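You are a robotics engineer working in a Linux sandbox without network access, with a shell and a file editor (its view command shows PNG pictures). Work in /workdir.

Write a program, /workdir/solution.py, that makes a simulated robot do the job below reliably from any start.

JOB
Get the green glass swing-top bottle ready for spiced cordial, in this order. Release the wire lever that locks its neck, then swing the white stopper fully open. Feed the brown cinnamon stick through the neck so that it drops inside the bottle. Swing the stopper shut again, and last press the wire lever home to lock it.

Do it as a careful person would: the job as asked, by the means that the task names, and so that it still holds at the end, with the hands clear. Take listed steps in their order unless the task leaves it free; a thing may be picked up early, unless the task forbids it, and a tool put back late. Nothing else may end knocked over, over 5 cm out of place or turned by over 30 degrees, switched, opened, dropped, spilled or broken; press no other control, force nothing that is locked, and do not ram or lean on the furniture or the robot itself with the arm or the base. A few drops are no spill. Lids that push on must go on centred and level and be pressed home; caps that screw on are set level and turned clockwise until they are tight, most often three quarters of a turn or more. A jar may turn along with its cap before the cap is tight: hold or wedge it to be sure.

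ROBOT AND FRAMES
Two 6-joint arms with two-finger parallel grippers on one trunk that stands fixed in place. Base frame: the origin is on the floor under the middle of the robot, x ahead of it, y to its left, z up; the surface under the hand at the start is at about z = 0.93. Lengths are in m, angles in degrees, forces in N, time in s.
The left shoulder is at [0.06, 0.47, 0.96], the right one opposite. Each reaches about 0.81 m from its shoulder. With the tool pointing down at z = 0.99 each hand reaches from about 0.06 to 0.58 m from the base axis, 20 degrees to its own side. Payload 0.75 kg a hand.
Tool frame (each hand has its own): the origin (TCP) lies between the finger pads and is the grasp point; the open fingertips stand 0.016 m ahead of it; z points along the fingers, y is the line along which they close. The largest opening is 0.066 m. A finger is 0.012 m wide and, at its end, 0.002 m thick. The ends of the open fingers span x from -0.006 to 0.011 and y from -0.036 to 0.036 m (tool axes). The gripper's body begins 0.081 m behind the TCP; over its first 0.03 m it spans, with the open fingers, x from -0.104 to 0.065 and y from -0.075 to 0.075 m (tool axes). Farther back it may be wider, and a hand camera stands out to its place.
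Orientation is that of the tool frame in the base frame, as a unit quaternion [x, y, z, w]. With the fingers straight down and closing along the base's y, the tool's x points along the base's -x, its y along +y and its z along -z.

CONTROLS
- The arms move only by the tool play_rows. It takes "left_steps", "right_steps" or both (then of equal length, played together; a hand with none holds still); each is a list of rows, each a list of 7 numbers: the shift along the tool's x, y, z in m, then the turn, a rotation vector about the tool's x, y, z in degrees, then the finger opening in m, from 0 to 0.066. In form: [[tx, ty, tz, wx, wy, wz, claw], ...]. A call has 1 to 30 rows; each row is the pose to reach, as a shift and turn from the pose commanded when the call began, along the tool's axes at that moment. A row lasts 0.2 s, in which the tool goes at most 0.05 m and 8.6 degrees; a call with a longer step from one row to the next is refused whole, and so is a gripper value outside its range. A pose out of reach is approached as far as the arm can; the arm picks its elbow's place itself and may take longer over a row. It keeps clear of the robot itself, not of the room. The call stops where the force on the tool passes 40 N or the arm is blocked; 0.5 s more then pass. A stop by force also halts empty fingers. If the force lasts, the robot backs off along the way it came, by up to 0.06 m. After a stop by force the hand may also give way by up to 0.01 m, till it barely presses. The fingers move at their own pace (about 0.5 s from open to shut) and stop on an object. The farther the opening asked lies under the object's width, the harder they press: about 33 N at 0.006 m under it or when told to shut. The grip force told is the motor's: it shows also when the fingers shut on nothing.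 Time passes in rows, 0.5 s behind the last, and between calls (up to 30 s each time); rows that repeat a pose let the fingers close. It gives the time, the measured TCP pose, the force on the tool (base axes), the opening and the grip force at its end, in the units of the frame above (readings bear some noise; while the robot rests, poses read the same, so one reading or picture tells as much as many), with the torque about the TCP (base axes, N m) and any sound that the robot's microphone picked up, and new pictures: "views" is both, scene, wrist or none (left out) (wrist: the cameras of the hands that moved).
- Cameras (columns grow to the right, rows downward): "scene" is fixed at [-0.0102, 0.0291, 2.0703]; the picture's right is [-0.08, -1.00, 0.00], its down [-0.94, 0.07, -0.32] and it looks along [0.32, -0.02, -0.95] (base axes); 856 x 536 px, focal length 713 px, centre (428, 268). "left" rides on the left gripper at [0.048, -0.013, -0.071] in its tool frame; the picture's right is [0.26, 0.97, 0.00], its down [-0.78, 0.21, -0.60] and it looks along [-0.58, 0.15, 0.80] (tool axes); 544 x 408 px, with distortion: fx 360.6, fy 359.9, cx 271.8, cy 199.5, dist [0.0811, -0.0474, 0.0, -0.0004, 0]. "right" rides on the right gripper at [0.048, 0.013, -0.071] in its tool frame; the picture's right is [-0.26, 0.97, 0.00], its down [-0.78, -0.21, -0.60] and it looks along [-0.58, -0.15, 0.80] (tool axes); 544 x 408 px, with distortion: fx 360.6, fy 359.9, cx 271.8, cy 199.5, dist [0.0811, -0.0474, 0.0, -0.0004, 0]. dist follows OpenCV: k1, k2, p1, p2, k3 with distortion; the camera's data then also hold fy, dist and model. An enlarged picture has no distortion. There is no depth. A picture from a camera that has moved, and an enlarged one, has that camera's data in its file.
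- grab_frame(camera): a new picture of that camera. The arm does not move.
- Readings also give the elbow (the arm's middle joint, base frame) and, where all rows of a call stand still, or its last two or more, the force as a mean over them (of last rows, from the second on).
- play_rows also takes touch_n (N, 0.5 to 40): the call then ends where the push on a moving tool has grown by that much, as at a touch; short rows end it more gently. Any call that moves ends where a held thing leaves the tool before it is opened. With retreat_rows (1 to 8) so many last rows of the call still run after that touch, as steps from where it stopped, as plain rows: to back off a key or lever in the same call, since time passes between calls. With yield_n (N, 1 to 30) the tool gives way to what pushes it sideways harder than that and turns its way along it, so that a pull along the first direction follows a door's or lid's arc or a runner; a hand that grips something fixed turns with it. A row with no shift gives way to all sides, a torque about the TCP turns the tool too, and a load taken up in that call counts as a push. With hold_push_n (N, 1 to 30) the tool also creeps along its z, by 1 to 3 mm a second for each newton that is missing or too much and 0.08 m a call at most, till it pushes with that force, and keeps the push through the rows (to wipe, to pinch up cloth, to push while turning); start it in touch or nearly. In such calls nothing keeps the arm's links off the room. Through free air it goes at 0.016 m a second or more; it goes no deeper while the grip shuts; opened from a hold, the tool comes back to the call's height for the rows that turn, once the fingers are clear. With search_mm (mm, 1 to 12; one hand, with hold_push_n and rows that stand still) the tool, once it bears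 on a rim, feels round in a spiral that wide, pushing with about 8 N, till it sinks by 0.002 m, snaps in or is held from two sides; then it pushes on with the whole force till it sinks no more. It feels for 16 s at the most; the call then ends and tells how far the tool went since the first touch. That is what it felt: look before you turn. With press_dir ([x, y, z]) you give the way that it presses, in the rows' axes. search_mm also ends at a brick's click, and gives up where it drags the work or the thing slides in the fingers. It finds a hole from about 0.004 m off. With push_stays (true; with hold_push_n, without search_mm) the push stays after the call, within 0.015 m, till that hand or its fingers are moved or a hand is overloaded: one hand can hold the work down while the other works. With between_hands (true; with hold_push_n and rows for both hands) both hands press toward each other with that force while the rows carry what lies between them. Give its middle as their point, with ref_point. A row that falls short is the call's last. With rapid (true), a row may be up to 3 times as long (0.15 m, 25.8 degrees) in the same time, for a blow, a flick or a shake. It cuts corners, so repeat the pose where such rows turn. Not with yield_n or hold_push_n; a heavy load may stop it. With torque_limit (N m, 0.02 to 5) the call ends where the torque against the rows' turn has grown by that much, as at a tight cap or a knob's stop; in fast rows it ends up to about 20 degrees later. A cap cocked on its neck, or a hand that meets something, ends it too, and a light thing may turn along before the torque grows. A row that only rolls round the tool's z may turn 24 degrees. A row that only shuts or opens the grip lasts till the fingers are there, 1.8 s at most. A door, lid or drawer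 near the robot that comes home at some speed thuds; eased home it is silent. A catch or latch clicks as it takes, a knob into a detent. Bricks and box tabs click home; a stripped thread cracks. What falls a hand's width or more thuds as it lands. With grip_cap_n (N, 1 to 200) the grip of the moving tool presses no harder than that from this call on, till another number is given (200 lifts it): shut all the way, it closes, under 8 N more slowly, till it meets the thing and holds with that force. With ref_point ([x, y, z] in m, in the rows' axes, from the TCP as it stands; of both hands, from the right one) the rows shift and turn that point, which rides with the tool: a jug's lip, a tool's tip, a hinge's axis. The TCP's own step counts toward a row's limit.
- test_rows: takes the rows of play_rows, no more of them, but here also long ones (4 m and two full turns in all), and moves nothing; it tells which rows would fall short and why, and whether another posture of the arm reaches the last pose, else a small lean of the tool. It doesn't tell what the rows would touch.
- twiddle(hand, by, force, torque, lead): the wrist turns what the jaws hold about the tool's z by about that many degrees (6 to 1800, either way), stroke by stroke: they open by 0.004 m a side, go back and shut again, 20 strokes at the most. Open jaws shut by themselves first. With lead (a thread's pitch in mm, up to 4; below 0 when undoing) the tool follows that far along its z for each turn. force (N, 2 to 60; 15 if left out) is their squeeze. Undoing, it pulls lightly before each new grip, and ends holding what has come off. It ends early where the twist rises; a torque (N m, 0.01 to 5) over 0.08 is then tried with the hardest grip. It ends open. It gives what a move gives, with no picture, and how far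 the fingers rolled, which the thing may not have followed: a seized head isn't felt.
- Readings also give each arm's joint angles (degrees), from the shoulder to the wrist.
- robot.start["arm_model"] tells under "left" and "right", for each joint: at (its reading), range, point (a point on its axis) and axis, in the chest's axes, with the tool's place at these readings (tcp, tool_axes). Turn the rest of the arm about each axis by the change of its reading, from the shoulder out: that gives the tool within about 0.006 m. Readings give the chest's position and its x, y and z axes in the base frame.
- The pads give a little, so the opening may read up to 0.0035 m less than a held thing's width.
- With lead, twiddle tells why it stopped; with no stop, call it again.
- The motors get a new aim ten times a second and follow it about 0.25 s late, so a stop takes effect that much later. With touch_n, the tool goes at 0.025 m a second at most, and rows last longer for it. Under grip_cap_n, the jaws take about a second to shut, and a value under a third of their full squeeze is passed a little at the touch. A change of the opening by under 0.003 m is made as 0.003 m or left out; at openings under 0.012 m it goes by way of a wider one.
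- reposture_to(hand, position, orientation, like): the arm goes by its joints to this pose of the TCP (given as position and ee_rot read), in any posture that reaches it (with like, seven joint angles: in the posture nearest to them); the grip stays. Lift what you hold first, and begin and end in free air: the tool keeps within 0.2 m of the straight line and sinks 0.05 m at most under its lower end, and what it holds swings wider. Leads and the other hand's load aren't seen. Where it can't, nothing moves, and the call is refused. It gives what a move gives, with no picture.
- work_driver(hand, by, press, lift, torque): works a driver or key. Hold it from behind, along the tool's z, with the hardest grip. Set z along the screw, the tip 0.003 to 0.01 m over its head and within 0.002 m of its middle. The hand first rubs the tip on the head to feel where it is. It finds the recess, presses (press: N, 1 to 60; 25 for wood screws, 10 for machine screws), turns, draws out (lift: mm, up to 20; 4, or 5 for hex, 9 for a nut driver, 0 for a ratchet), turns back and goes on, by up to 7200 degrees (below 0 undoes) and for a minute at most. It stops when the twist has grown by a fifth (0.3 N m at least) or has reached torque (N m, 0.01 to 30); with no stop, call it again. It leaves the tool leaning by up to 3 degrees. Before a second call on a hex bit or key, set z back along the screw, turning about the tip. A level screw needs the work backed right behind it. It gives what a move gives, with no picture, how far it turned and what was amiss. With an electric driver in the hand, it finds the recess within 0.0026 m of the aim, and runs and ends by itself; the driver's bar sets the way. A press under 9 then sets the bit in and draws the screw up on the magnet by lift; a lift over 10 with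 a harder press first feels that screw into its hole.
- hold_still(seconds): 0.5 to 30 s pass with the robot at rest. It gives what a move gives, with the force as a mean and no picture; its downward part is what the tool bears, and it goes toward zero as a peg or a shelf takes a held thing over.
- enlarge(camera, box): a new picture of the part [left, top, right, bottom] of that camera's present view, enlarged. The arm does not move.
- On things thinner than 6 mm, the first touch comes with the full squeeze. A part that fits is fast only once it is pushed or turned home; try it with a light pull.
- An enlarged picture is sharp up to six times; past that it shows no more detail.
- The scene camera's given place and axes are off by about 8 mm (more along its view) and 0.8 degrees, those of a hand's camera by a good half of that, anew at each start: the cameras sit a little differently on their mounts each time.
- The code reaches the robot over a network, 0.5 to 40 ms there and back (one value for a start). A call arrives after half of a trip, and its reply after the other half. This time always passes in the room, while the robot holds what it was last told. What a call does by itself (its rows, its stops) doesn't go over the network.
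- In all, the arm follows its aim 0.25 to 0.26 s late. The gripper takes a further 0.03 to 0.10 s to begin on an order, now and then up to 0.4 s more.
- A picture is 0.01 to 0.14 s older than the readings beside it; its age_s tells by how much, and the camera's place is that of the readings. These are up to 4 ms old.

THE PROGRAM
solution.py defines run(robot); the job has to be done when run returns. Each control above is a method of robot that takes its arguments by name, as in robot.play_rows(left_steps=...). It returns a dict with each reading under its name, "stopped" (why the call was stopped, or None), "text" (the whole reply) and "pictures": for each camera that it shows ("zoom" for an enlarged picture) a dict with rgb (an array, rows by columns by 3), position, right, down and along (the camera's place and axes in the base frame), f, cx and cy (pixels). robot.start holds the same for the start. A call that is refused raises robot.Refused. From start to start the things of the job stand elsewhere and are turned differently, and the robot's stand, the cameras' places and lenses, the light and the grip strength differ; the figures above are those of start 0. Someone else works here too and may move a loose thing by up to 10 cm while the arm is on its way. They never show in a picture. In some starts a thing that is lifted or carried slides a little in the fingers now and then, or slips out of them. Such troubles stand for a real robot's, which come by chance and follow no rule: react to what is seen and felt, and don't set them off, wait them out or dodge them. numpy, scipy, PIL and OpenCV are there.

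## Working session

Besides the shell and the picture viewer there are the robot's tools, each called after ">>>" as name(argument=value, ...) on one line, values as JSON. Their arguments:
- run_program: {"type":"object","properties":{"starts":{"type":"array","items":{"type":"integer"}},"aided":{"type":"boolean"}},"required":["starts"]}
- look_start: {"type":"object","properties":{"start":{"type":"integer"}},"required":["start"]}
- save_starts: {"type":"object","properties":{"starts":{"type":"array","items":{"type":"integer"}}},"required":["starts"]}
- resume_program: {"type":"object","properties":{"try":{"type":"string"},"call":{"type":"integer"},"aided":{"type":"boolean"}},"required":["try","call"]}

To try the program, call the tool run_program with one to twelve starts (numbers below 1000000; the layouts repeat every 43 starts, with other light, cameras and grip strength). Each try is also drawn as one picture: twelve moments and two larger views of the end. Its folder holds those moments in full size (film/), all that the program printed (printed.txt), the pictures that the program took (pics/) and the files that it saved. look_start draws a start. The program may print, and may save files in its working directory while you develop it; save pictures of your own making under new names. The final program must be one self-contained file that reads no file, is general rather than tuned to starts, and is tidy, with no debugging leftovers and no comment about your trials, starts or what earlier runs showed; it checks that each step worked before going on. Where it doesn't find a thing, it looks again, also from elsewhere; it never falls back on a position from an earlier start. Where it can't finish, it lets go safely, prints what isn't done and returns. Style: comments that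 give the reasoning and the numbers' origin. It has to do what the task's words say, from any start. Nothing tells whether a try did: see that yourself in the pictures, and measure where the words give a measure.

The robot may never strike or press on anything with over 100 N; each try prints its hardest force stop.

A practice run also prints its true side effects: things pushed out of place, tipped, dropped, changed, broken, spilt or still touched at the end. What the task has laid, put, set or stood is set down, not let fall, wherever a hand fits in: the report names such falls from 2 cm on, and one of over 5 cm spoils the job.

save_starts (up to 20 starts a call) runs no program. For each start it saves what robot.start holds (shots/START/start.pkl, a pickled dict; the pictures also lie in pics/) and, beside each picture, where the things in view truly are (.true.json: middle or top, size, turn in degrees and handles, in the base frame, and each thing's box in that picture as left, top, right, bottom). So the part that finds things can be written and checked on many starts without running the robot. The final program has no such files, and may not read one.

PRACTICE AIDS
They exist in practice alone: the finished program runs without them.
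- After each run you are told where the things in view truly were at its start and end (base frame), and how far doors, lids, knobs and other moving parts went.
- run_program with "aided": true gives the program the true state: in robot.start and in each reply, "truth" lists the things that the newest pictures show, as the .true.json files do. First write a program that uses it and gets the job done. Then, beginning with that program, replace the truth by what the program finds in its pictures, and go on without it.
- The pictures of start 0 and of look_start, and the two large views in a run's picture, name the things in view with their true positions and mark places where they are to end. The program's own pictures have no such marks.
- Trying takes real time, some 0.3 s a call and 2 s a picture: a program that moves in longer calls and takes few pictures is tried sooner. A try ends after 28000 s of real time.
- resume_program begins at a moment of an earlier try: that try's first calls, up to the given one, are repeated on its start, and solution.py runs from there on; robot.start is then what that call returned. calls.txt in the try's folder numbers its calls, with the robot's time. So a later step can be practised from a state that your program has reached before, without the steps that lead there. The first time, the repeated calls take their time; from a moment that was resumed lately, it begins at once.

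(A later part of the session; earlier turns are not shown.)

```bash
cd /workdir && cp solution.py old/dev_hack_solution.py && cp core.py solution.py && wc -l core.py && cat old/dev_hack_solution.py && cat dev_solution.py && ls runs | tail -8
```

```text
1893 core.py
import sys
sys.path.insert(0,'/workdir')
from dbg import *
def run(robot):
    robot=Tape(robot);hook()
    b=things(robot.start['truth'])['apple bottle']['centre']
    if abs(b[0]-0.353)<0.002:   # layout 0: exercise the branch for a stick lost in the mouth
        def lose(self):
            self.right.set_gap(0.017);self.right.set_gap(0.0);self.in_hand()
        Job.drop_stick=lose
    core.run(robot)
import sys
sys.path.insert(0,'/workdir')
from dbg import *
def run(robot):
    robot=Tape(robot);hook()
    core.run(robot)
035_start188
035_start195
035_start198
035_start231
036_start147
036_start156
036_start172
036_start195
```

```bash
cd /workdir && cat src/6_job.py | head -420
```

```text
# ---------------------------------------------------------------- the job

# The lying stick fits with 0.55 to 0.8, wood grain with up to 0.5; half hidden in the fingers it fits less well.
STICK_FIT, HELD_FIT = 0.5, 0.4
# Enough to clear the counter in spite of the arm's errors, and too little to topple if it slips.
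LIFT = 18 * MM
# The carried bottle's base may trail the jaws by this much, which is a lean of 9 degrees.
MOST_TRAIL = 22 * MM
# The jaws' full squeeze carries the bottle; about a third of it does for the cap and the brittle stick.
FULL_GRIP, LIGHT_GRIP = 200, 14
STICK_GAP = 5 * MM, 13 * MM
# The stick is let go once it is this far into the mouth.
FED_DEPTH = 8 * MM
# Guesses for a stopper that may be anywhere in its swing; a fit finds it from 13 degrees off.
STOPPER_SWING = np.linspace(0, STOPPER_OPEN, 6)
# The lever's angle is seen to about 4 degrees.
LEVER_AJAR = 7.0
ATTEMPTS = 6


def bottle_fit(reach):
    """The score needed of a bottle sought within reach (m): the wider the search, the better its chance fits.

    These go from 0.2 to 0.3. True ones are 0.4 to 0.7, or down to 0.26 from between the jaws."""
    return np.interp(reach, (0.012, 0.1), (0.24, 0.35))


class Job:
    def __init__(self, robot):
        self.robot = robot
        self.left, self.right = Hand(robot, "left"), Hand(robot, "right")
        self.scene = View(robot.start["pictures"]["scene"])
        self.edge = counter_edge(self.scene)
        self.bottle = self.stick = None     # as last seen by any camera
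        self.stood = None                   # the hand that first took hold of the bottle, and where it saw it
        self.discord = np.zeros(3)          # from where the left hand sees it to where the right does: up to 4 cm
        self.ease = 0.0                     # how much less than planned it is turned, for the right arm's reach
        self.holder = None                  # the hand whose jaws are shut on the bottle
        self.lifted = None                  # while the bottle is off the counter: the holder as it was before
        self.held = None                    # the stick in the right tool's axes, while it is held
        self.picked = None                  # the right arm's joint angles as it took the stick
        self.over_mouth = False             # whether the stick was last held over the open mouth
        self.fed = False                    # whether it is in the bottle

    # ------------------------------------------------------------ finding things

    def scene_overview(self):
        """A picture of the counter, and a way to enlarge parts of it."""
        return (View(self.robot.grab_frame(camera="scene")["pictures"]["scene"]),
                lambda point, half: View(enlarge(self.robot, "scene", self.scene, point, half)))

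    def overviews(self, bend):
        """The scene camera's overview; then, as the wall cupboard may hide things from it, those of the free hands.

        They look out from their home postures, which pass above the bottle, with the wrist at that bend."""
        yield self.scene_overview()
        for hand in (self.right, self.left):
            if hand is not self.holder:
                self.withdraw(hand)
                for waist in (45, 15):
                    hand.glide(np.r_[waist, hand.home[1:5], bend, hand.home[6]])
                    yield hand.view_of(hand.grab()), hand.look
                hand.glide(hand.home)

    def find_bottle(self):
        last = self.bottle or Bottle(BEST_PLACE, np.eye(3))
        unlocked = last.lever > LEVER_AJAR
        # Open, the bottle shows no white cap; then, or if no white spot is it, the counter is searched patch by patch.
        patches = sorted((np.array([x, y, MOUTH_Z]) for x in (0.38, 0.52, 0.66) for y in (-0.12, 0.02, 0.16)),
                         key=lambda place: flat_distance(place, last.origin))
        for view, zoom in self.overviews(80):
            spots = bottle_candidates(view) if last.stopper < 30 else []
            searches = [(spot, last.stopper, [0.025]) for spot in spots]
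            searches += [(patch, last.stopper, [0.1, 0.025]) for patch in patches]
            if self.bottle:
                # Most likely it stands where it stood, though an unlocked stopper may have been nudged.
                stoppers = [last.stopper, *STOPPER_SWING] if unlocked else [last.stopper]
                searches = [(last.origin, stopper, [0.05, 0.025]) for stopper in stoppers] + searches
            for place, stopper, reaches in searches:
                if not view.shows(view.project(place[None]))[0]:
                    continue
                for reach in reaches:
                    guess, swings = Bottle(place, last.axes, (last.lever, stopper)), (1.0, 10.0 if unlocked else 1.0)
                    bottle = fit_bottle(zoom(place, 0.035 + reach), guess, reach, 1.5, swings, twist=180)
                    place = bottle.origin
                if bottle.score > bottle_fit(0.1) and abs(place[2] - MOUTH_Z) < 0.045:
                    angles = last.lever, np.clip(bottle.stopper, 0, STOPPER_OPEN * unlocked)
                    self.bottle = Bottle(np.r_[place[:2], MOUTH_Z], turn(UP, bottle.facing), angles)
                    return
        raise Trouble("the bottle was not found")

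    def stick_in(self, view, zoom):
        """The stick lying on the counter in this picture, or None."""
        for guess in stick_candidates(view):
            close = zoom(guess.origin, 0.06)
            stick = fit_stick(close, guess, 0.012)
            in_bottle = self.bottle and flat_distance(stick.origin, self.bottle.origin) < 0.03
            if stick.score > STICK_FIT and stick.stands_out(close) and not in_bottle:
                return Stick(close.on_plane(stick.origin, guess.origin, UP), turn(UP, stick.facing))
        return None

    def find_stick(self):
        self.stick = next(filter(None, (self.stick_in(*overview) for overview in self.overviews(105))), None)
        if self.stick is None:
            raise Trouble("the cinnamon stick was not found")
        return self.stick

    def sight(self, hand, reach=0.012, doubt=None, twist=0):
        """Fit the bottle anew in this hand's camera; doubt names a hinge that may be anywhere in its swing.

        The bottle is upright, so its seeming lean shows how the hand droops."""
        origin, axes, (lever, stopper) = hand.bottle.origin, hand.bottle.axes, self.bottle.angles
        angles, swings = {None: ([(lever, stopper)], (1.0, 1.0)),
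                          "lever": ([(a, stopper) for a in (0, 20, 40, LEVER_OPEN)], (8.0, 1.0)),
                          "stopper": ([(lever, a) for a in STOPPER_SWING], (3.0, 10.0))}[doubt]
        # If it is not there, a second look goes twice as wide.
        for reach in (reach, 2 * reach):
            view = hand.look(origin - axes[:, 2] * 18 * MM, 0.05 + 0.5 * reach)
            if self.held and hand is self.right:
                view.hide(hand.point(self.held.at(np.sign(Stick.corners) * STICK_HALF)))
            # Only a first look, after the arm has changed its posture, finds it much more out of true than the last.
            lean = 4.0 if reach > 0.035 else 2.0
            fits = [fit_bottle(view, Bottle(origin, axes, a), reach, lean, swings, twist) for a in angles]
            bottle = best_fit(fits, hand.bottle)
            if bottle.score > bottle_fit(reach) and np.linalg.norm(bottle.origin - origin) < reach + 0.012:
                break
        else:
            raise Trouble("the bottle was not seen where it should be")
        if doubt == "lever" and abs(wrap(heading(view.position - bottle.origin) - bottle.facing)) > 110:
            # Behind the glass the lever hardly shows. A chance fit beats its true angle by up to 0.03; a wrong angle
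            # loses by 0.04 and more.
            unmoved = fit_bottle(view, Bottle(bottle.origin, bottle.axes, (lever, stopper)), 0.004, lean, (1.0, 1.0))
            bottle = unmoved if unmoved.score > bottle.score - 0.035 else bottle
        fix = onto(bottle.axes[:, 2], UP)
        hand.droop, bottle = fix @ hand.droop, bottle.moved(spin=fix, about=hand.p)
        bottle.angles = np.clip(bottle.angles if doubt else self.bottle.angles, 0, (LEVER_OPEN, STOPPER_OPEN))
        self.bottle = hand.bottle = bottle
        return bottle

    def sight_stick(self, guess, reach):
        """Fit the lying stick in the right hand's camera; if it is not there, twice as wide but more strictly."""
        for wide in (1, 2):
            view = self.right.look(guess.origin, 0.045 + wide * reach)
            stick = fit_stick(view, guess, wide * reach)
            if stick.score > STICK_FIT and (wide == 1 or stick.stands_out(view)):
                return stick
        raise Trouble("the stick was not seen where it should be")

    def sight_carried(self):
        """Fit the bottle in the shut jaws, where it can slide down and swing; gives how far its base is aside.

        Where it is not seen, the jaws' gap still tells how far it has slid."""
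        hand, before = self.holder, self.lifted
        pinch, was, slid = hand.point(HOLD_POINT), before.point(HOLD_POINT), (before.gap - hand.gap) / TAPER
        guess = before.bottle.moved(pinch - was - UP * slid, hand.axes @ before.axes.T, was)
        view = hand.look(guess.origin - UP * 18 * MM, 0.06)
        swings = [guess] + [guess.moved(spin=turn(level(azimuth), 10), about=pinch) for azimuth in range(0, 360, 60)]
        bottle = best_fit([fit_bottle(view, swing, 0.012, 2.5, (1.0, 1.0)) for swing in swings], guess)
        seen = bottle.score > bottle_fit(0.03)
        hand.bottle = bottle if seen else guess
        return (bottle.base - pinch) * [1, 1, 0] if seen else np.zeros(3)

    def in_hand(self):
        """The held stick where the right hand reckons it to be."""
        if not STICK_GAP[0] < self.right.gap < STICK_GAP[1]:
            raise Trouble("the stick is not in the fingers")
        return HeldStick(self.right.point(self.held.origin), self.right.axes @ self.held.axes)

    def sight_held(self):
        """See with the hand's camera whether the stick has swung about the pinch or slid along itself."""
        hand, guess = self.right, self.in_hand()
        view, pinch, across = hand.look(guess.origin, 0.06), hand.point(PINCH), hand.axes[:, 1]
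        swings = [guess.moved(spin=turn(across, swing), about=pinch) for swing in range(-48, 49, 12)]
        stick = best_fit([fit_stick(view, swing, 0.02) for swing in swings], guess)
        if stick.score < STICK_FIT:
            raise Trouble("the stick was not seen in the fingers")
        # From here a swing is seen to some 5 degrees only, and a small one is more likely none.
        if stick.axes[:, 0] @ guess.axes[:, 0] < np.cos(np.radians(10)):
            guess = guess.moved(spin=onto(guess.axes[:, 0], stick.axes[:, 0]), about=pinch)
        end = STICK_END if view.shows(view.project(stick.at([STICK_END])))[0] else -STICK_END
        slide = (view.on_plane(stick.at(end), guess.origin, guess.axes[:, 2]) - guess.at(end)) @ guess.axes[:, 0]
        self.held = HeldStick((guess.at([slide, 0, 0]) - hand.p) @ hand.axes * [1, 0, 1], hand.axes.T @ guess.axes)

    def sight_from_above(self):
        """Over the mouth, the hand's camera has lost sight of it; but the scene camera shows it and the stick.

        That one is unsure of their heights, which the hand knows. Where either is hidden, the reckoning stands."""
        hand, guess = self.right, self.in_hand()
        view = View(enlarge(self.robot, "scene", self.scene, (guess.origin + hand.bottle.origin) / 2, 0.07))
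        bottle = fit_bottle(view, hand.bottle, 0.05, 1.5, (1.0, 1.0))
        view.position = view.position + hand.bottle.origin - bottle.origin
        stick = fit_stick(view, guess, 0.015)
        error = guess.at(STICK_END) - view.on_plane(stick.at(STICK_END), guess.at(STICK_END), UP)
        # Across the fingers the hand's camera was good to 4 mm, and only a clear fit may say otherwise.
        needed = HELD_FIT if abs(error @ hand.axes[:, 1]) < 5 * MM else 0.6
        if bottle.score > bottle_fit(0.05) and stick.score > needed:
            hand.bottle = hand.bottle.moved(error)

    def stick_behind_glass(self):
        """Whether the green glass tints the stick's end: that gives 0.34 and more here, bare cinnamon under 0.1."""
        stick = self.in_hand()
        view = self.right.look(stick.origin, 0.06)
        rgb = blur(view.rgb, 2)
        green = np.log((rgb[..., 1] + 3) / (rgb[..., 0] + 3))
        end, far = (view.project(stick.at(STICK_END - np.outer(np.linspace(*span, 9), [MM, 0, 0])))
                    for span in ((1.5, 8), (45, 65)))
        end, far = (sample(green, uv)[view.shows(uv)] for uv in (end, far))
        return len(end) > 0 and len(far) > 0 and np.median(end) - np.median(far) > 0.2

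    def stick_end(self):
        """The held stick's leading end, from the middle of the mouth."""
        return self.in_hand().at(STICK_END) - self.right.bottle.origin

    # ------------------------------------------------------------ moving the bottle

    def carrier(self, place):
        """The left hand moves the bottle, unless it is nearer to the right one and a strain (0.68 m) for the left."""
        left, right = (flat_distance(place, hand.shoulder) for hand in (self.left, self.right))
        return self.right if left > max(right, 0.68) else self.left

    def come_near(self, hand=None):
        """Have a hand open before the bottle with a fresh sight of it, and the other out of its way."""
        if self.holder is not None and hand in (None, self.holder):
            hand = self.holder
            self.withdraw(self.right)
            self.let_go()
            self.sight(hand)
            return hand
        self.withdraw(self.right)
        self.let_go()
        self.withdraw(self.left)
        self.find_bottle()
        for idle in (self.right, self.left):
            self.withdraw(idle)
        hand = hand or self.carrier(self.bottle.origin)
        hand.bottle = self.bottle
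        hand.travel(hold_standoff(hand, self.bottle.origin), WRIST_UP)
        self.sight(hand, 0.05, "lever", twist=180)
        return hand

    def take_hold(self, hand, azimuth):
        def distance():
            return flat_distance(hand.point(HOLD_POINT), hand.bottle.origin)

        def step_to(back, toward):
            expected = hand.bottle.origin
            hand.settle(hold_pose(hand, expected, toward, back), MM + 0.03 * back, step=0.01)
            if flat_distance(self.sight(hand, 0.012 + 0.2 * back).origin, expected) > 0.01 + 0.3 * back:
                raise Trouble("the bottle has been moved")

        # In short steps with a look after each: a push of 4 cm rocks a bottle that has
        # been moved meanwhile, but it takes nearly 6 cm at this height to topple it.
        now = heading(hand.axes[:, 2])
        while distance() > 0.09:
            step_to(max(distance() - 0.035, 0.07), now)
        if abs(azimuth - now) > 8:
            # Over a wide swivel the arm's error changes by more than the jaws clear the glass.
            hand.follow([hold_pose(hand, hand.bottle.origin, toward, 0.07)
                         for toward in np.linspace(now, azimuth, int(abs(azimuth - now) / 5) + 2)], step=0.012, swing=6)
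            self.sight(hand, 0.03)
        if distance() > 0.05:
            step_to(0.038, azimuth)
        # The open jaws clear the glass by 6 mm a side; shut off-centre they would tilt the bottle.
        for _ in range(3):
            step_to(0.0, azimuth)
            if np.linalg.norm(hand.point(HOLD_POINT) + UP * HOLD_DEPTH - hand.bottle.origin) < 3 * MM:
                break
        self.holder, self.stood = hand, self.stood or (hand, hand.bottle)
        hand.set_gap(0.0, grip_cap_n=FULL_GRIP)
        if abs(hand.gap - HOLD_GAP) > 7 * MM:
            self.let_go()
            raise Trouble("the jaws did not shut on the bottle's shoulder")

    def let_go(self):
        if self.holder:
            self.holder.set_gap(FULL_GAP)
            self.holder = None

    def carry(self, hand, grip, place, spin):
        """Take the held bottle just off the counter to place, turned by spin; or as far as it stays upright.

        If it slides down, its base drags and it leans: by 10 degrees in one leg of the way; 18 would topple it."""
        start, self.lifted = hand.bottle.origin + UP * LIFT, copy.copy(hand)
        way = np.r_[(place - start)[:2], 0.0]
        leg, legs = 0, int(max(abs(spin) / 24, np.linalg.norm(way) / 0.024)) + 1
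        # The shoulder joint sticks until the command leads it by some 2 degrees, so lifting takes a few goes.
        for _ in range(legs + 8):
            slid = hand.point(HOLD_POINT)[2] + HOLD_DEPTH - hand.bottle.origin[2]
            pose = hold_pose(hand, start + way * leg / legs + UP * slid, grip + spin * leg / legs)
            hand.move(pose, step=0.012 if leg else 0.005, swing=4)
            trailing = np.linalg.norm(self.sight_carried())
            if leg == legs or trailing > MOST_TRAIL or hand.gap < LEAST_HOLD_GAP:
                return
            if start[2] - hand.bottle.origin[2] < LIFT / 3:
                leg += 1

    def set_down(self):
        hand = self.holder
        hand.land(LIFT + 0.04)
        # If it leans, the counter now holds its base while the hand goes over that.
        for _ in range(3):
            trail = self.sight_carried()
            if np.linalg.norm(trail) < MOST_TRAIL / 2:
                break
            p, R = hand.pose_at(hand.goal)
            hand.move((p + 0.8 * trail, R), step=0.005, free=False)
        hand.sag = self.lifted.sag
        hand.rest()
        hand.bottle = hand.bottle.moved(spin=onto(hand.bottle.axes[:, 2], UP), about=hand.bottle.base)
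        self.lifted = None
        self.let_go()

    def stroke(self, hand, grip, place, spin):
        """Take the bottle at the heading grip, carry it, set it down however far that went, and see where it stands."""
        self.take_hold(hand, grip)
        attempt(self.robot, lambda: self.carry(hand, grip, place, spin))
        self.set_down()
        # Should it have slipped, a finger may have caught the lever.
        self.sight(hand, 0.03, "lever")
        # Set down at a lean, it comes to rest on one finger, which would spin it on the way out.
        for _ in range(4):
            aside = (hand.bottle.origin - UP * HOLD_DEPTH - hand.point(HOLD_POINT)) @ hand.axes[:, 1]
            if abs(aside) < 3 * MM:
                break
            hand.settle((hand.p + hand.axes[:, 1] * aside, hand.R), step=0.005)
            self.sight(hand)

    def bring(self, hand, goal, turning_place, within=(0.018, 7)):
        """Stand the bottle as goal stands, within that distance and angle.

        What one stroke cannot turn is turned at turning_place first."""
        for _ in range(10):
            if hand.bottle.stands_like(goal, *within):
                return
            origin, place, spin = hand.bottle.origin, goal.origin, wrap(goal.facing - hand.bottle.facing)
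            here, there, midway = (hold_range(hand, p) for p in (origin, place, turning_place))
            if here is None or there is None:
                raise Trouble("the bottle is out of reach")
            if not there[0] - here[1] - 4 < spin < there[1] - here[0] + 4:
                # Go the way round that suits two strokes better, and share the turn between them.
                least, most = midway[0] - here[1] + there[0] - midway[1], midway[1] - here[0] + there[1] - midway[0]
                spin = min(spin, spin - 360 * np.sign(spin), key=lambda s: abs(2 * s - least - most))
                spin = np.interp(spin, (least, most), (midway[0] - here[1], midway[1] - here[0]))
                place, there = turning_place, midway
            # Both ends of the stroke keep equally far, in proportion, from the ends of their ranges.
            span = (there[0] - here[1], there[1] - here[0] + 1e-6)
            self.stroke(hand, np.interp(spin, span, here[::-1]), place, np.clip(spin, *span))
        raise Trouble("the bottle did not come to stand as wanted")

    def plan_stand(self):
        """How the bottle should stand for the work. If the stick is in the way everywhere, it is drawn aside first."""
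        left, right = self.left, self.right
        stands = work_stands(left, right, stand_places(self.edge))
        if not stands:
            raise Trouble("the arms do not both reach over the counter")
        for _ in range(3):
            stand = stands[0] if self.fed else roomy_stand(right, self.find_stick(), stands)
            if stand is not None:
                return stand
            parked = parking(right, self.stick, stands[0])
            self.come_near(left)
            self.bring(left, Bottle(parked.origin, left.bottle.axes), parked.origin, within=(0.018, 30))
            self.withdraw(left)
            pick = best_pick(right, fetch_choices(right, self.find_stick()), parked, 0.03)
            if pick is not None:
                self.draw_stick(pick)
        raise Trouble("the stick could not be drawn out of the bottle's way")

    def steady(self, anew=False):
        """Have the left hand hold the bottle, stood where the right one can work on it."""
        if self.holder and not anew:
            return
        left, stand = self.left, self.plan_stand()
        if self.come_near() is self.right:
            self.bring(self.right, stand, stand.origin)
            self.come_near(left)
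        stand = stand.moved(-self.discord, turn(UP, -self.ease))
        self.bring(left, stand, stand.origin)
        self.take_hold(left, left.bottle.facing + HOLD_SIDE)
        left.rest()
        self.right.bottle = left.bottle.moved(self.discord)

    # ------------------------------------------------------------ lever and stopper

    def approach(self, pose, doubt):
        """Bring the right hand to 2 cm from pose(bottle, back), looking at the bottle on the way."""
        hand = self.right
        if hand.q[5] > 0:
            hand.travel(standoff(hand, pose, 0.11), WRIST_UP)
            self.sight(hand, 0.05, doubt)
        hand.settle(standoff(hand, pose, 0.06), 3 * MM)
        self.discord = (self.sight(hand, 0.025, doubt).origin - self.left.bottle.origin) * [1, 1, 0]
        hand.settle(pose(hand.bottle, 0.022))
        self.sight(hand, 0.015)

    def release_lever(self):
        self.steady()
        hand = self.right
        self.approach(lambda bottle, back: lever_pose(hand, bottle, *LEVER_LIFT[0], back), "lever")
        bottle = hand.bottle
        hand.settle(lever_pose(hand, bottle, *LEVER_LIFT[0]), step=0.006)
        hand.follow([lever_pose(hand, bottle, *point) for point in LEVER_LIFT[1:]], step=0.003, free=False)
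        hand.follow([lever_pose(hand, bottle, *LEVER_LIFT[-2], back) for back in (0.0, 0.035)], step=0.008)
        if self.sight(hand, doubt="lever").lever < LEVER_OPEN - 5:
            raise Trouble("the lever did not come up")

    def swing_stopper(self, target):
        """Pinch the cap and roll it about its hinge, onto the stop at the angle target."""
        def room(angle):
            # Open, the cap lies close by the neck: one finger has to go in between them.
            return 0.032 if angle > 60 else 0.044

        def pose(bottle, back):
            return stopper_pose(hand, bottle, self.bottle.stopper, stopper_side(hand, bottle), back)

        self.steady()
        hand = self.right
        self.approach(pose, "stopper")
        bottle, side, way = hand.bottle, stopper_side(hand, hand.bottle), 1 if target else -1
        if abs(bottle.stopper - target) < 4:
```

```bash
cd /workdir && sed -n 420,900p src/6_job.py
```

```text
        if abs(bottle.stopper - target) < 4:
            return
        hand.set_gap(room(bottle.stopper))
        hand.settle(pose(bottle, 0.0), step=0.006)
        hand.set_gap(0.0, grip_cap_n=LIGHT_GRIP)
        if abs(hand.gap - 0.022) > 0.005:
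            raise Trouble("the fingers did not get the stopper")
        # The last 20 degrees go slowly, to ease it onto its stop.
        slow = target + way * np.arange(-20, PAST_STOP + 1, 2)
        angles = np.r_[np.arange(bottle.stopper, slow[0], 5 * way), slow]
        angles = angles[(angles - bottle.stopper) * way > 0]
        hand.follow([stopper_pose(hand, bottle, angle, side) for angle in angles], swing=6, free=False)
        self.bottle.angles[1] = target
        hand.set_gap(room(target))
        hand.move(pose(bottle, 0.035), step=0.008)
        hand.move(standoff(hand, pose, 0.06), gap=FULL_GAP)
        if abs(self.sight(hand, 0.02, "stopper").stopper - target) > 6:
            raise Trouble("the stopper did not go all the way")
        self.bottle.angles[1] = target

    def open_stopper(self):
        self.swing_stopper(STOPPER_OPEN)

    def shut_stopper(self):
        self.swing_stopper(0.0)

    def lock_lever(self):
        self.steady()
        hand, above = self.right, LEVER_OPEN + 14
        # It comes from a little below, or the lower finger would hide the cap from the camera.
        self.approach(lambda bottle, back: press_pose(hand, bottle, above, 0.4 * max(back - 0.022, 0), back), "lever")
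        bottle = hand.bottle
        hand.settle(press_pose(hand, bottle, above), step=0.006)
        hand.sounds.clear()
        hand.follow([press_pose(hand, bottle, a) for a in np.arange(above - 4, -1, -5)], step=0.003, free=False)
        for down in np.arange(2, 16, 3) * MM:
            clicked = "click" in " ".join(hand.sounds)
            hand.move(press_pose(hand, bottle, 0, down), step=0.002, free=False)
            if clicked:
                break
        # Outward and back, not up: the finger may have slid off the bar and be below it.
        hand.shift(bottle.axes[:, 0] * 0.01 - hand.axes[:, 2] * 0.03, step=0.008)
        hand.move(press_pose(hand, bottle, 15, back=0.04))
        if self.sight(hand, doubt="lever").lever > LEVER_AJAR:
            raise Trouble("the lever did not lock")
        self.bottle.angles[0] = 0.0

    # ------------------------------------------------------------ the stick

    def choose_pick(self):
        """Find the stick and a way to get at it beside the held bottle; if there is none, that is stood anew."""
        hand = self.right
        self.withdraw(hand)
        pick = best_pick(hand, stick_choices(hand, self.find_stick()), self.left.bottle, 0.02)
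        if pick is None:
            self.steady(anew=True)
            pick = best_pick(hand, stick_choices(hand, self.stick), self.left.bottle, 0.01)
        if pick is None:
            raise Trouble("there is no room to pick up the stick")
        return pick

    def reach_stick(self, pick):
        """Set the right hand's fingertips down at the stick; gives the tilt that the hand truly has."""
        hand, (_, led, tilt, lean, how) = self.right, pick
        stick = led if how != "rake" else self.stick
        offset, spin = led.origin - stick.origin, turn(UP, led.facing - stick.facing)
        hand.travel(pick_pose(hand, led, tilt, lean, 0.07), WRIST_DOWN)
        stick = self.sight_stick(stick, 0.04)
        hand.settle(pick_pose(hand, stick.moved(offset, spin), tilt, lean, 0.025), 2 * MM)
        stick = self.sight_stick(stick, 0.012)
        p, R = pick_pose(hand, stick.moved(offset, spin), tilt, lean)
        # Half open, a leaning hand's lower finger meets the counter hardly before the other.
        hand.settle((p + UP * 0.018, R), gap=0.026 if how == "lift" else 0.036)
        hand.land(0.045)
        if how != "rake":
            hand.set_gap(0.0, grip_cap_n=LIGHT_GRIP)
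        # The stick lies level, so its seeming slope is a tilt of the hand that the readings miss.
        return tilt - rise(stick.axes[:, 0])

    def draw_stick(self, pick):
        """Draw the stick over the counter, 10 cm toward the right shoulder but no nearer to the edge than is safe."""
        hand = self.right
        self.reach_stick(pick)
        hand.rest()
        way = level(heading(hand.shoulder - hand.p)) * 0.1 - UP * 2 * MM
        way[0] = max(way[0], self.edge + EDGE_MARGIN - self.stick.origin[0])
        hand.shift(way, step=0.008)
        hand.set_gap(0.036)
        hand.shift(UP * 0.04, step=0.01)
        self.withdraw(hand)

    def pick_stick(self):
        """Take the stick; one that lies too far away or too near the bottle for that is first drawn nearer."""
        hand = self.right
        for _ in range(3):
            pick = self.choose_pick()
            if pick.how == "lift":
                self.held = as_picked(self.reach_stick(pick))
                self.picked = hand.q
                hand.move(self.over_stick(), step=0.01)
                self.in_hand()
                return
            self.draw_stick(pick)
        raise Trouble("the stick could not be drawn within reach")

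    def over_stick(self):
        """Clear of the counter where the stick was picked, and drawn in a little, as the arm may be at full stretch."""
        p, R = self.right.pose_at(self.picked)
        return p + UP * 0.02 - R[:, 2] * 0.04 + unit(self.right.shoulder - p) * 0.02, R

    def lay_stick(self):
        """Take the stick back to where it lay."""
        hand, self.over_mouth = self.right, False
        if flat_distance(hand.p, self.bottle.origin) < 0.06:
            hand.shift(UP * 0.03, step=0.006)
        self.back_off(hand, 0.16)
        hand.glide(hand.solve(self.over_stick(), self.picked), arch=0.04)
        p, R = hand.pose_at(self.picked)
        hand.settle((p + UP * 0.025, R), 3 * MM)
        hand.land(0.05)
        hand.rest()

    def feed_depth(self):
        """How deep the stick can go in while it is held, if it sits in the fingers well enough for that."""
        pitch = self.held.axes[2, 0]
        # The fingers, thicker farther back, stay 2 mm off the lip; more is needed if they point upward.
        depth = stick_out(self.held) - 10 * MM + 14 * MM * min(pitch, 0)
        if depth < FED_DEPTH + MM or not -0.4 < pitch < 0.6:
            raise Trouble("the stick sits badly in the fingers")
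        return min(depth, FED_DEPTH + 4 * MM)

    def enter_mouth(self, pose, back):
        """Centre the stick's end over the mouth, or so far back from there, and lower it; gives whether it went in."""
        hand = self.right
        for look in range(4):
            hand.settle(pose(stick_out(self.held) + (6 if look else 12) * MM, back), step=0.004)
            if look < 2:
                self.sight_held()
            self.sight_from_above()
            depth = self.feed_depth()
            # The bore leaves the stick 5 mm a side.
            if look and flat_distance(self.stick_end() + hand.axes[:, 2] * back, 0) < 2.5 * MM:
                break
        for _ in range(2):
            if hand.lower(self.stick_end()[2] + depth):
                break
            attempt(self.robot, lambda: self.sight(hand))
            if self.stick_end()[2] < -FED_DEPTH:
                return flat_distance(self.stick_end(), 0) < 12 * MM and self.stick_behind_glass()
        return False

    def feed_stick(self):
        if self.over_mouth:
            # It left the fingers there. If no camera finds it on the counter with both hands away, it has dropped in.
            self.let_go()
            self.withdraw(self.left)
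            self.fed, self.over_mouth = attempt(self.robot, self.find_stick) is not None, False
            if self.fed:
                return
        if self.picked is not None:
            # A go that failed may have nudged the stopper.
            self.open_stopper()
        self.steady()
        self.pick_stick()
        hand = self.right
        side = feed_side(hand, hand.bottle, self.held) or FEED_SIDE - 10

        def pose(height, back=0.0, aside=0.0):
            return feed_pose(hand, hand.bottle, self.held, side, height, back, aside)

        # The hand turns level well away from the bottle, and all the way over the counter. On its way in it
        # keeps the mouth in the strip of its picture that neither the fingers nor the stick hide.
        ways_in = np.array([[-36, 160, 32], [-8, 80, 24], [4, 45, 14]]) * MM
        q = hand.posture(pose(*ways_in[0]), WRIST_DOWN, FULL_REACH)
        if q is None:
            raise Trouble("the stick cannot be brought upright to the mouth")
        hand.glide(q, arch=0.04)
        hand.settle(pose(*ways_in[0]), 2 * MM)
        # With its wrist turned over, the hand sees the bottle up to 3 cm from where it did, which may cost it reach.
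        side = feed_side(hand, self.sight(hand, 0.05), self.held) or side
        for way_in, reach in zip(ways_in[1:], (0.02, 0.012)):
            hand.settle(pose(*way_in), 2 * MM)
            self.sight(hand, reach)
        self.sight_held()
        self.feed_depth()
        self.over_mouth = True
        hand.follow([pose(stick_out(self.held) + 14 * MM, back) for back in (0.045, 0.0)], step=0.012)
        # Should it land on the lip, the aim is most likely off along the fingers. Much farther in lies the bail.
        for back in np.array([0, -5, 5, 0, 10]) * MM:
            if self.enter_mouth(pose, back):
                break
            hand.shift(UP * (14 * MM - self.stick_end()[2]), step=0.005)
        else:
            raise Trouble("the stick did not go into the mouth")
        self.drop_stick()
        self.fed = True

    def drop_stick(self):
        """Let go of the stick in the mouth. Its landing is not always heard, so the fingers feel that it has gone."""
        hand = self.right
        for _ in range(3):
            # Opened no wider than this, the fingers keep clear of the bail.
            hand.set_gap(0.017)
            hand.set_gap(0.0, grip_cap_n=LIGHT_GRIP)
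            if hand.gap < STICK_GAP[0]:
                break
            hand.lower(4 * MM)
        else:
            raise Trouble("the stick is stuck in the neck")
        self.held = None
        hand.shift(UP * 0.015 - hand.axes[:, 2] * 0.04, step=0.01)
        self.withdraw(hand)
        astray = self.stick_in(*self.scene_overview())
        if astray and flat_distance(astray.origin, self.bottle.origin) > 0.06:
            raise Trouble("the stick fell beside the bottle")

    # ------------------------------------------------------------ finishing and recovering

    def back_off(self, hand, distance):
        """Straight back from the bottle, if the hand is nearer to it than that."""
        short = distance - flat_distance(hand.p, self.bottle.origin) if self.bottle else 0.0
        if short > 0:
            hand.shift(UP * 0.01 - hand.axes[:, 2] * short, step=0.012)

    def withdraw(self, hand):
        """Home, out of the scene camera's way."""
        self.back_off(hand, 0.11)
        if hand.aim_gap < FULL_GAP and not (self.held and hand is self.right):
            hand.set_gap(FULL_GAP)
        hand.go_home()

    def put_back(self):
        """Stand the bottle as it stood, with the hand that took it: the other's readings are off differently."""
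        hand, stood = self.stood
        if self.bottle.lever > LEVER_AJAR:
            self.lock_lever()
        self.come_near(hand)
        # Well within the 5 cm and 30 degrees allowed; each stroke more would be another chance to slip.
        self.bring(hand, stood, stand_places(self.edge)[0], within=(0.02, 12))
        # A finger may brush it on the way out, so the last look is from clear of it.
        self.back_off(hand, 0.11)
        bottle = self.sight(hand, 0.04, "lever", twist=60)
        if bottle.lever > LEVER_AJAR:
            raise Trouble("the lever has come open again")
        if not bottle.stands_like(stood, 0.03, 20):
            raise Trouble("the bottle was nudged as the hand left it")
        self.withdraw(hand)

    def clear_right(self):
        hand = self.right
        if self.held and STICK_GAP[0] < hand.gap < STICK_GAP[1]:
            self.lay_stick()
        self.held = None
        if hand.gap < 0.03:
            hand.set_gap(0.032)
        if hand.p[2] < COUNTER_Z + 0.05:
            hand.shift(UP * 0.02 - hand.axes[:, 2] * 0.04)
        self.withdraw(hand)

    def release_bottle(self):
        try:
            if self.lifted:
                self.set_down()
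        finally:
            self.lifted = None
            self.let_go()

    def recover(self, trouble, thoroughly):
        """Get the right hand clear while the left one still steadies the bottle; then, if need be, that one too."""
        if isinstance(trouble, TooFar) and self.holder is self.left:
            # The bottle has to be stood anew. Each degree less brings the right wrist 2 mm nearer at the lever.
            self.ease, thoroughly = min(self.ease + 4, 8), True
        if self.lifted or self.holder is self.right:
            attempt(self.robot, self.release_bottle)
        attempt(self.robot, self.clear_right)
        if thoroughly or self.holder is None:
            attempt(self.robot, self.release_bottle)
            attempt(self.robot, lambda: self.withdraw(self.left))


def attempt(robot, action):
    """Do it; gives what went wrong, or None."""
    try:
        action()
    except (Trouble, robot.Refused) as trouble:
        return trouble
    return None


def run(robot):
    job = Job(robot)
    steps = [("release the wire lever", job.release_lever), ("swing the stopper open", job.open_stopper),
             ("drop the cinnamon stick into the bottle", job.feed_stick), ("swing the stopper shut", job.shut_stopper),
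             ("press the wire lever home", job.lock_lever), ("put the bottle back", job.put_back)]
    for number, (name, step) in enumerate(steps):
        for failures in range(ATTEMPTS):
            trouble = attempt(robot, step)
            if trouble is None:
                break
            print(f"Could not {name}: {trouble}.")
            job.recover(trouble, thoroughly=failures % 2 == 1)
        else:
            print("Not done: " + "; ".join(name for name, _ in steps[number:]) + ".")
            return
    print("Done.")
```

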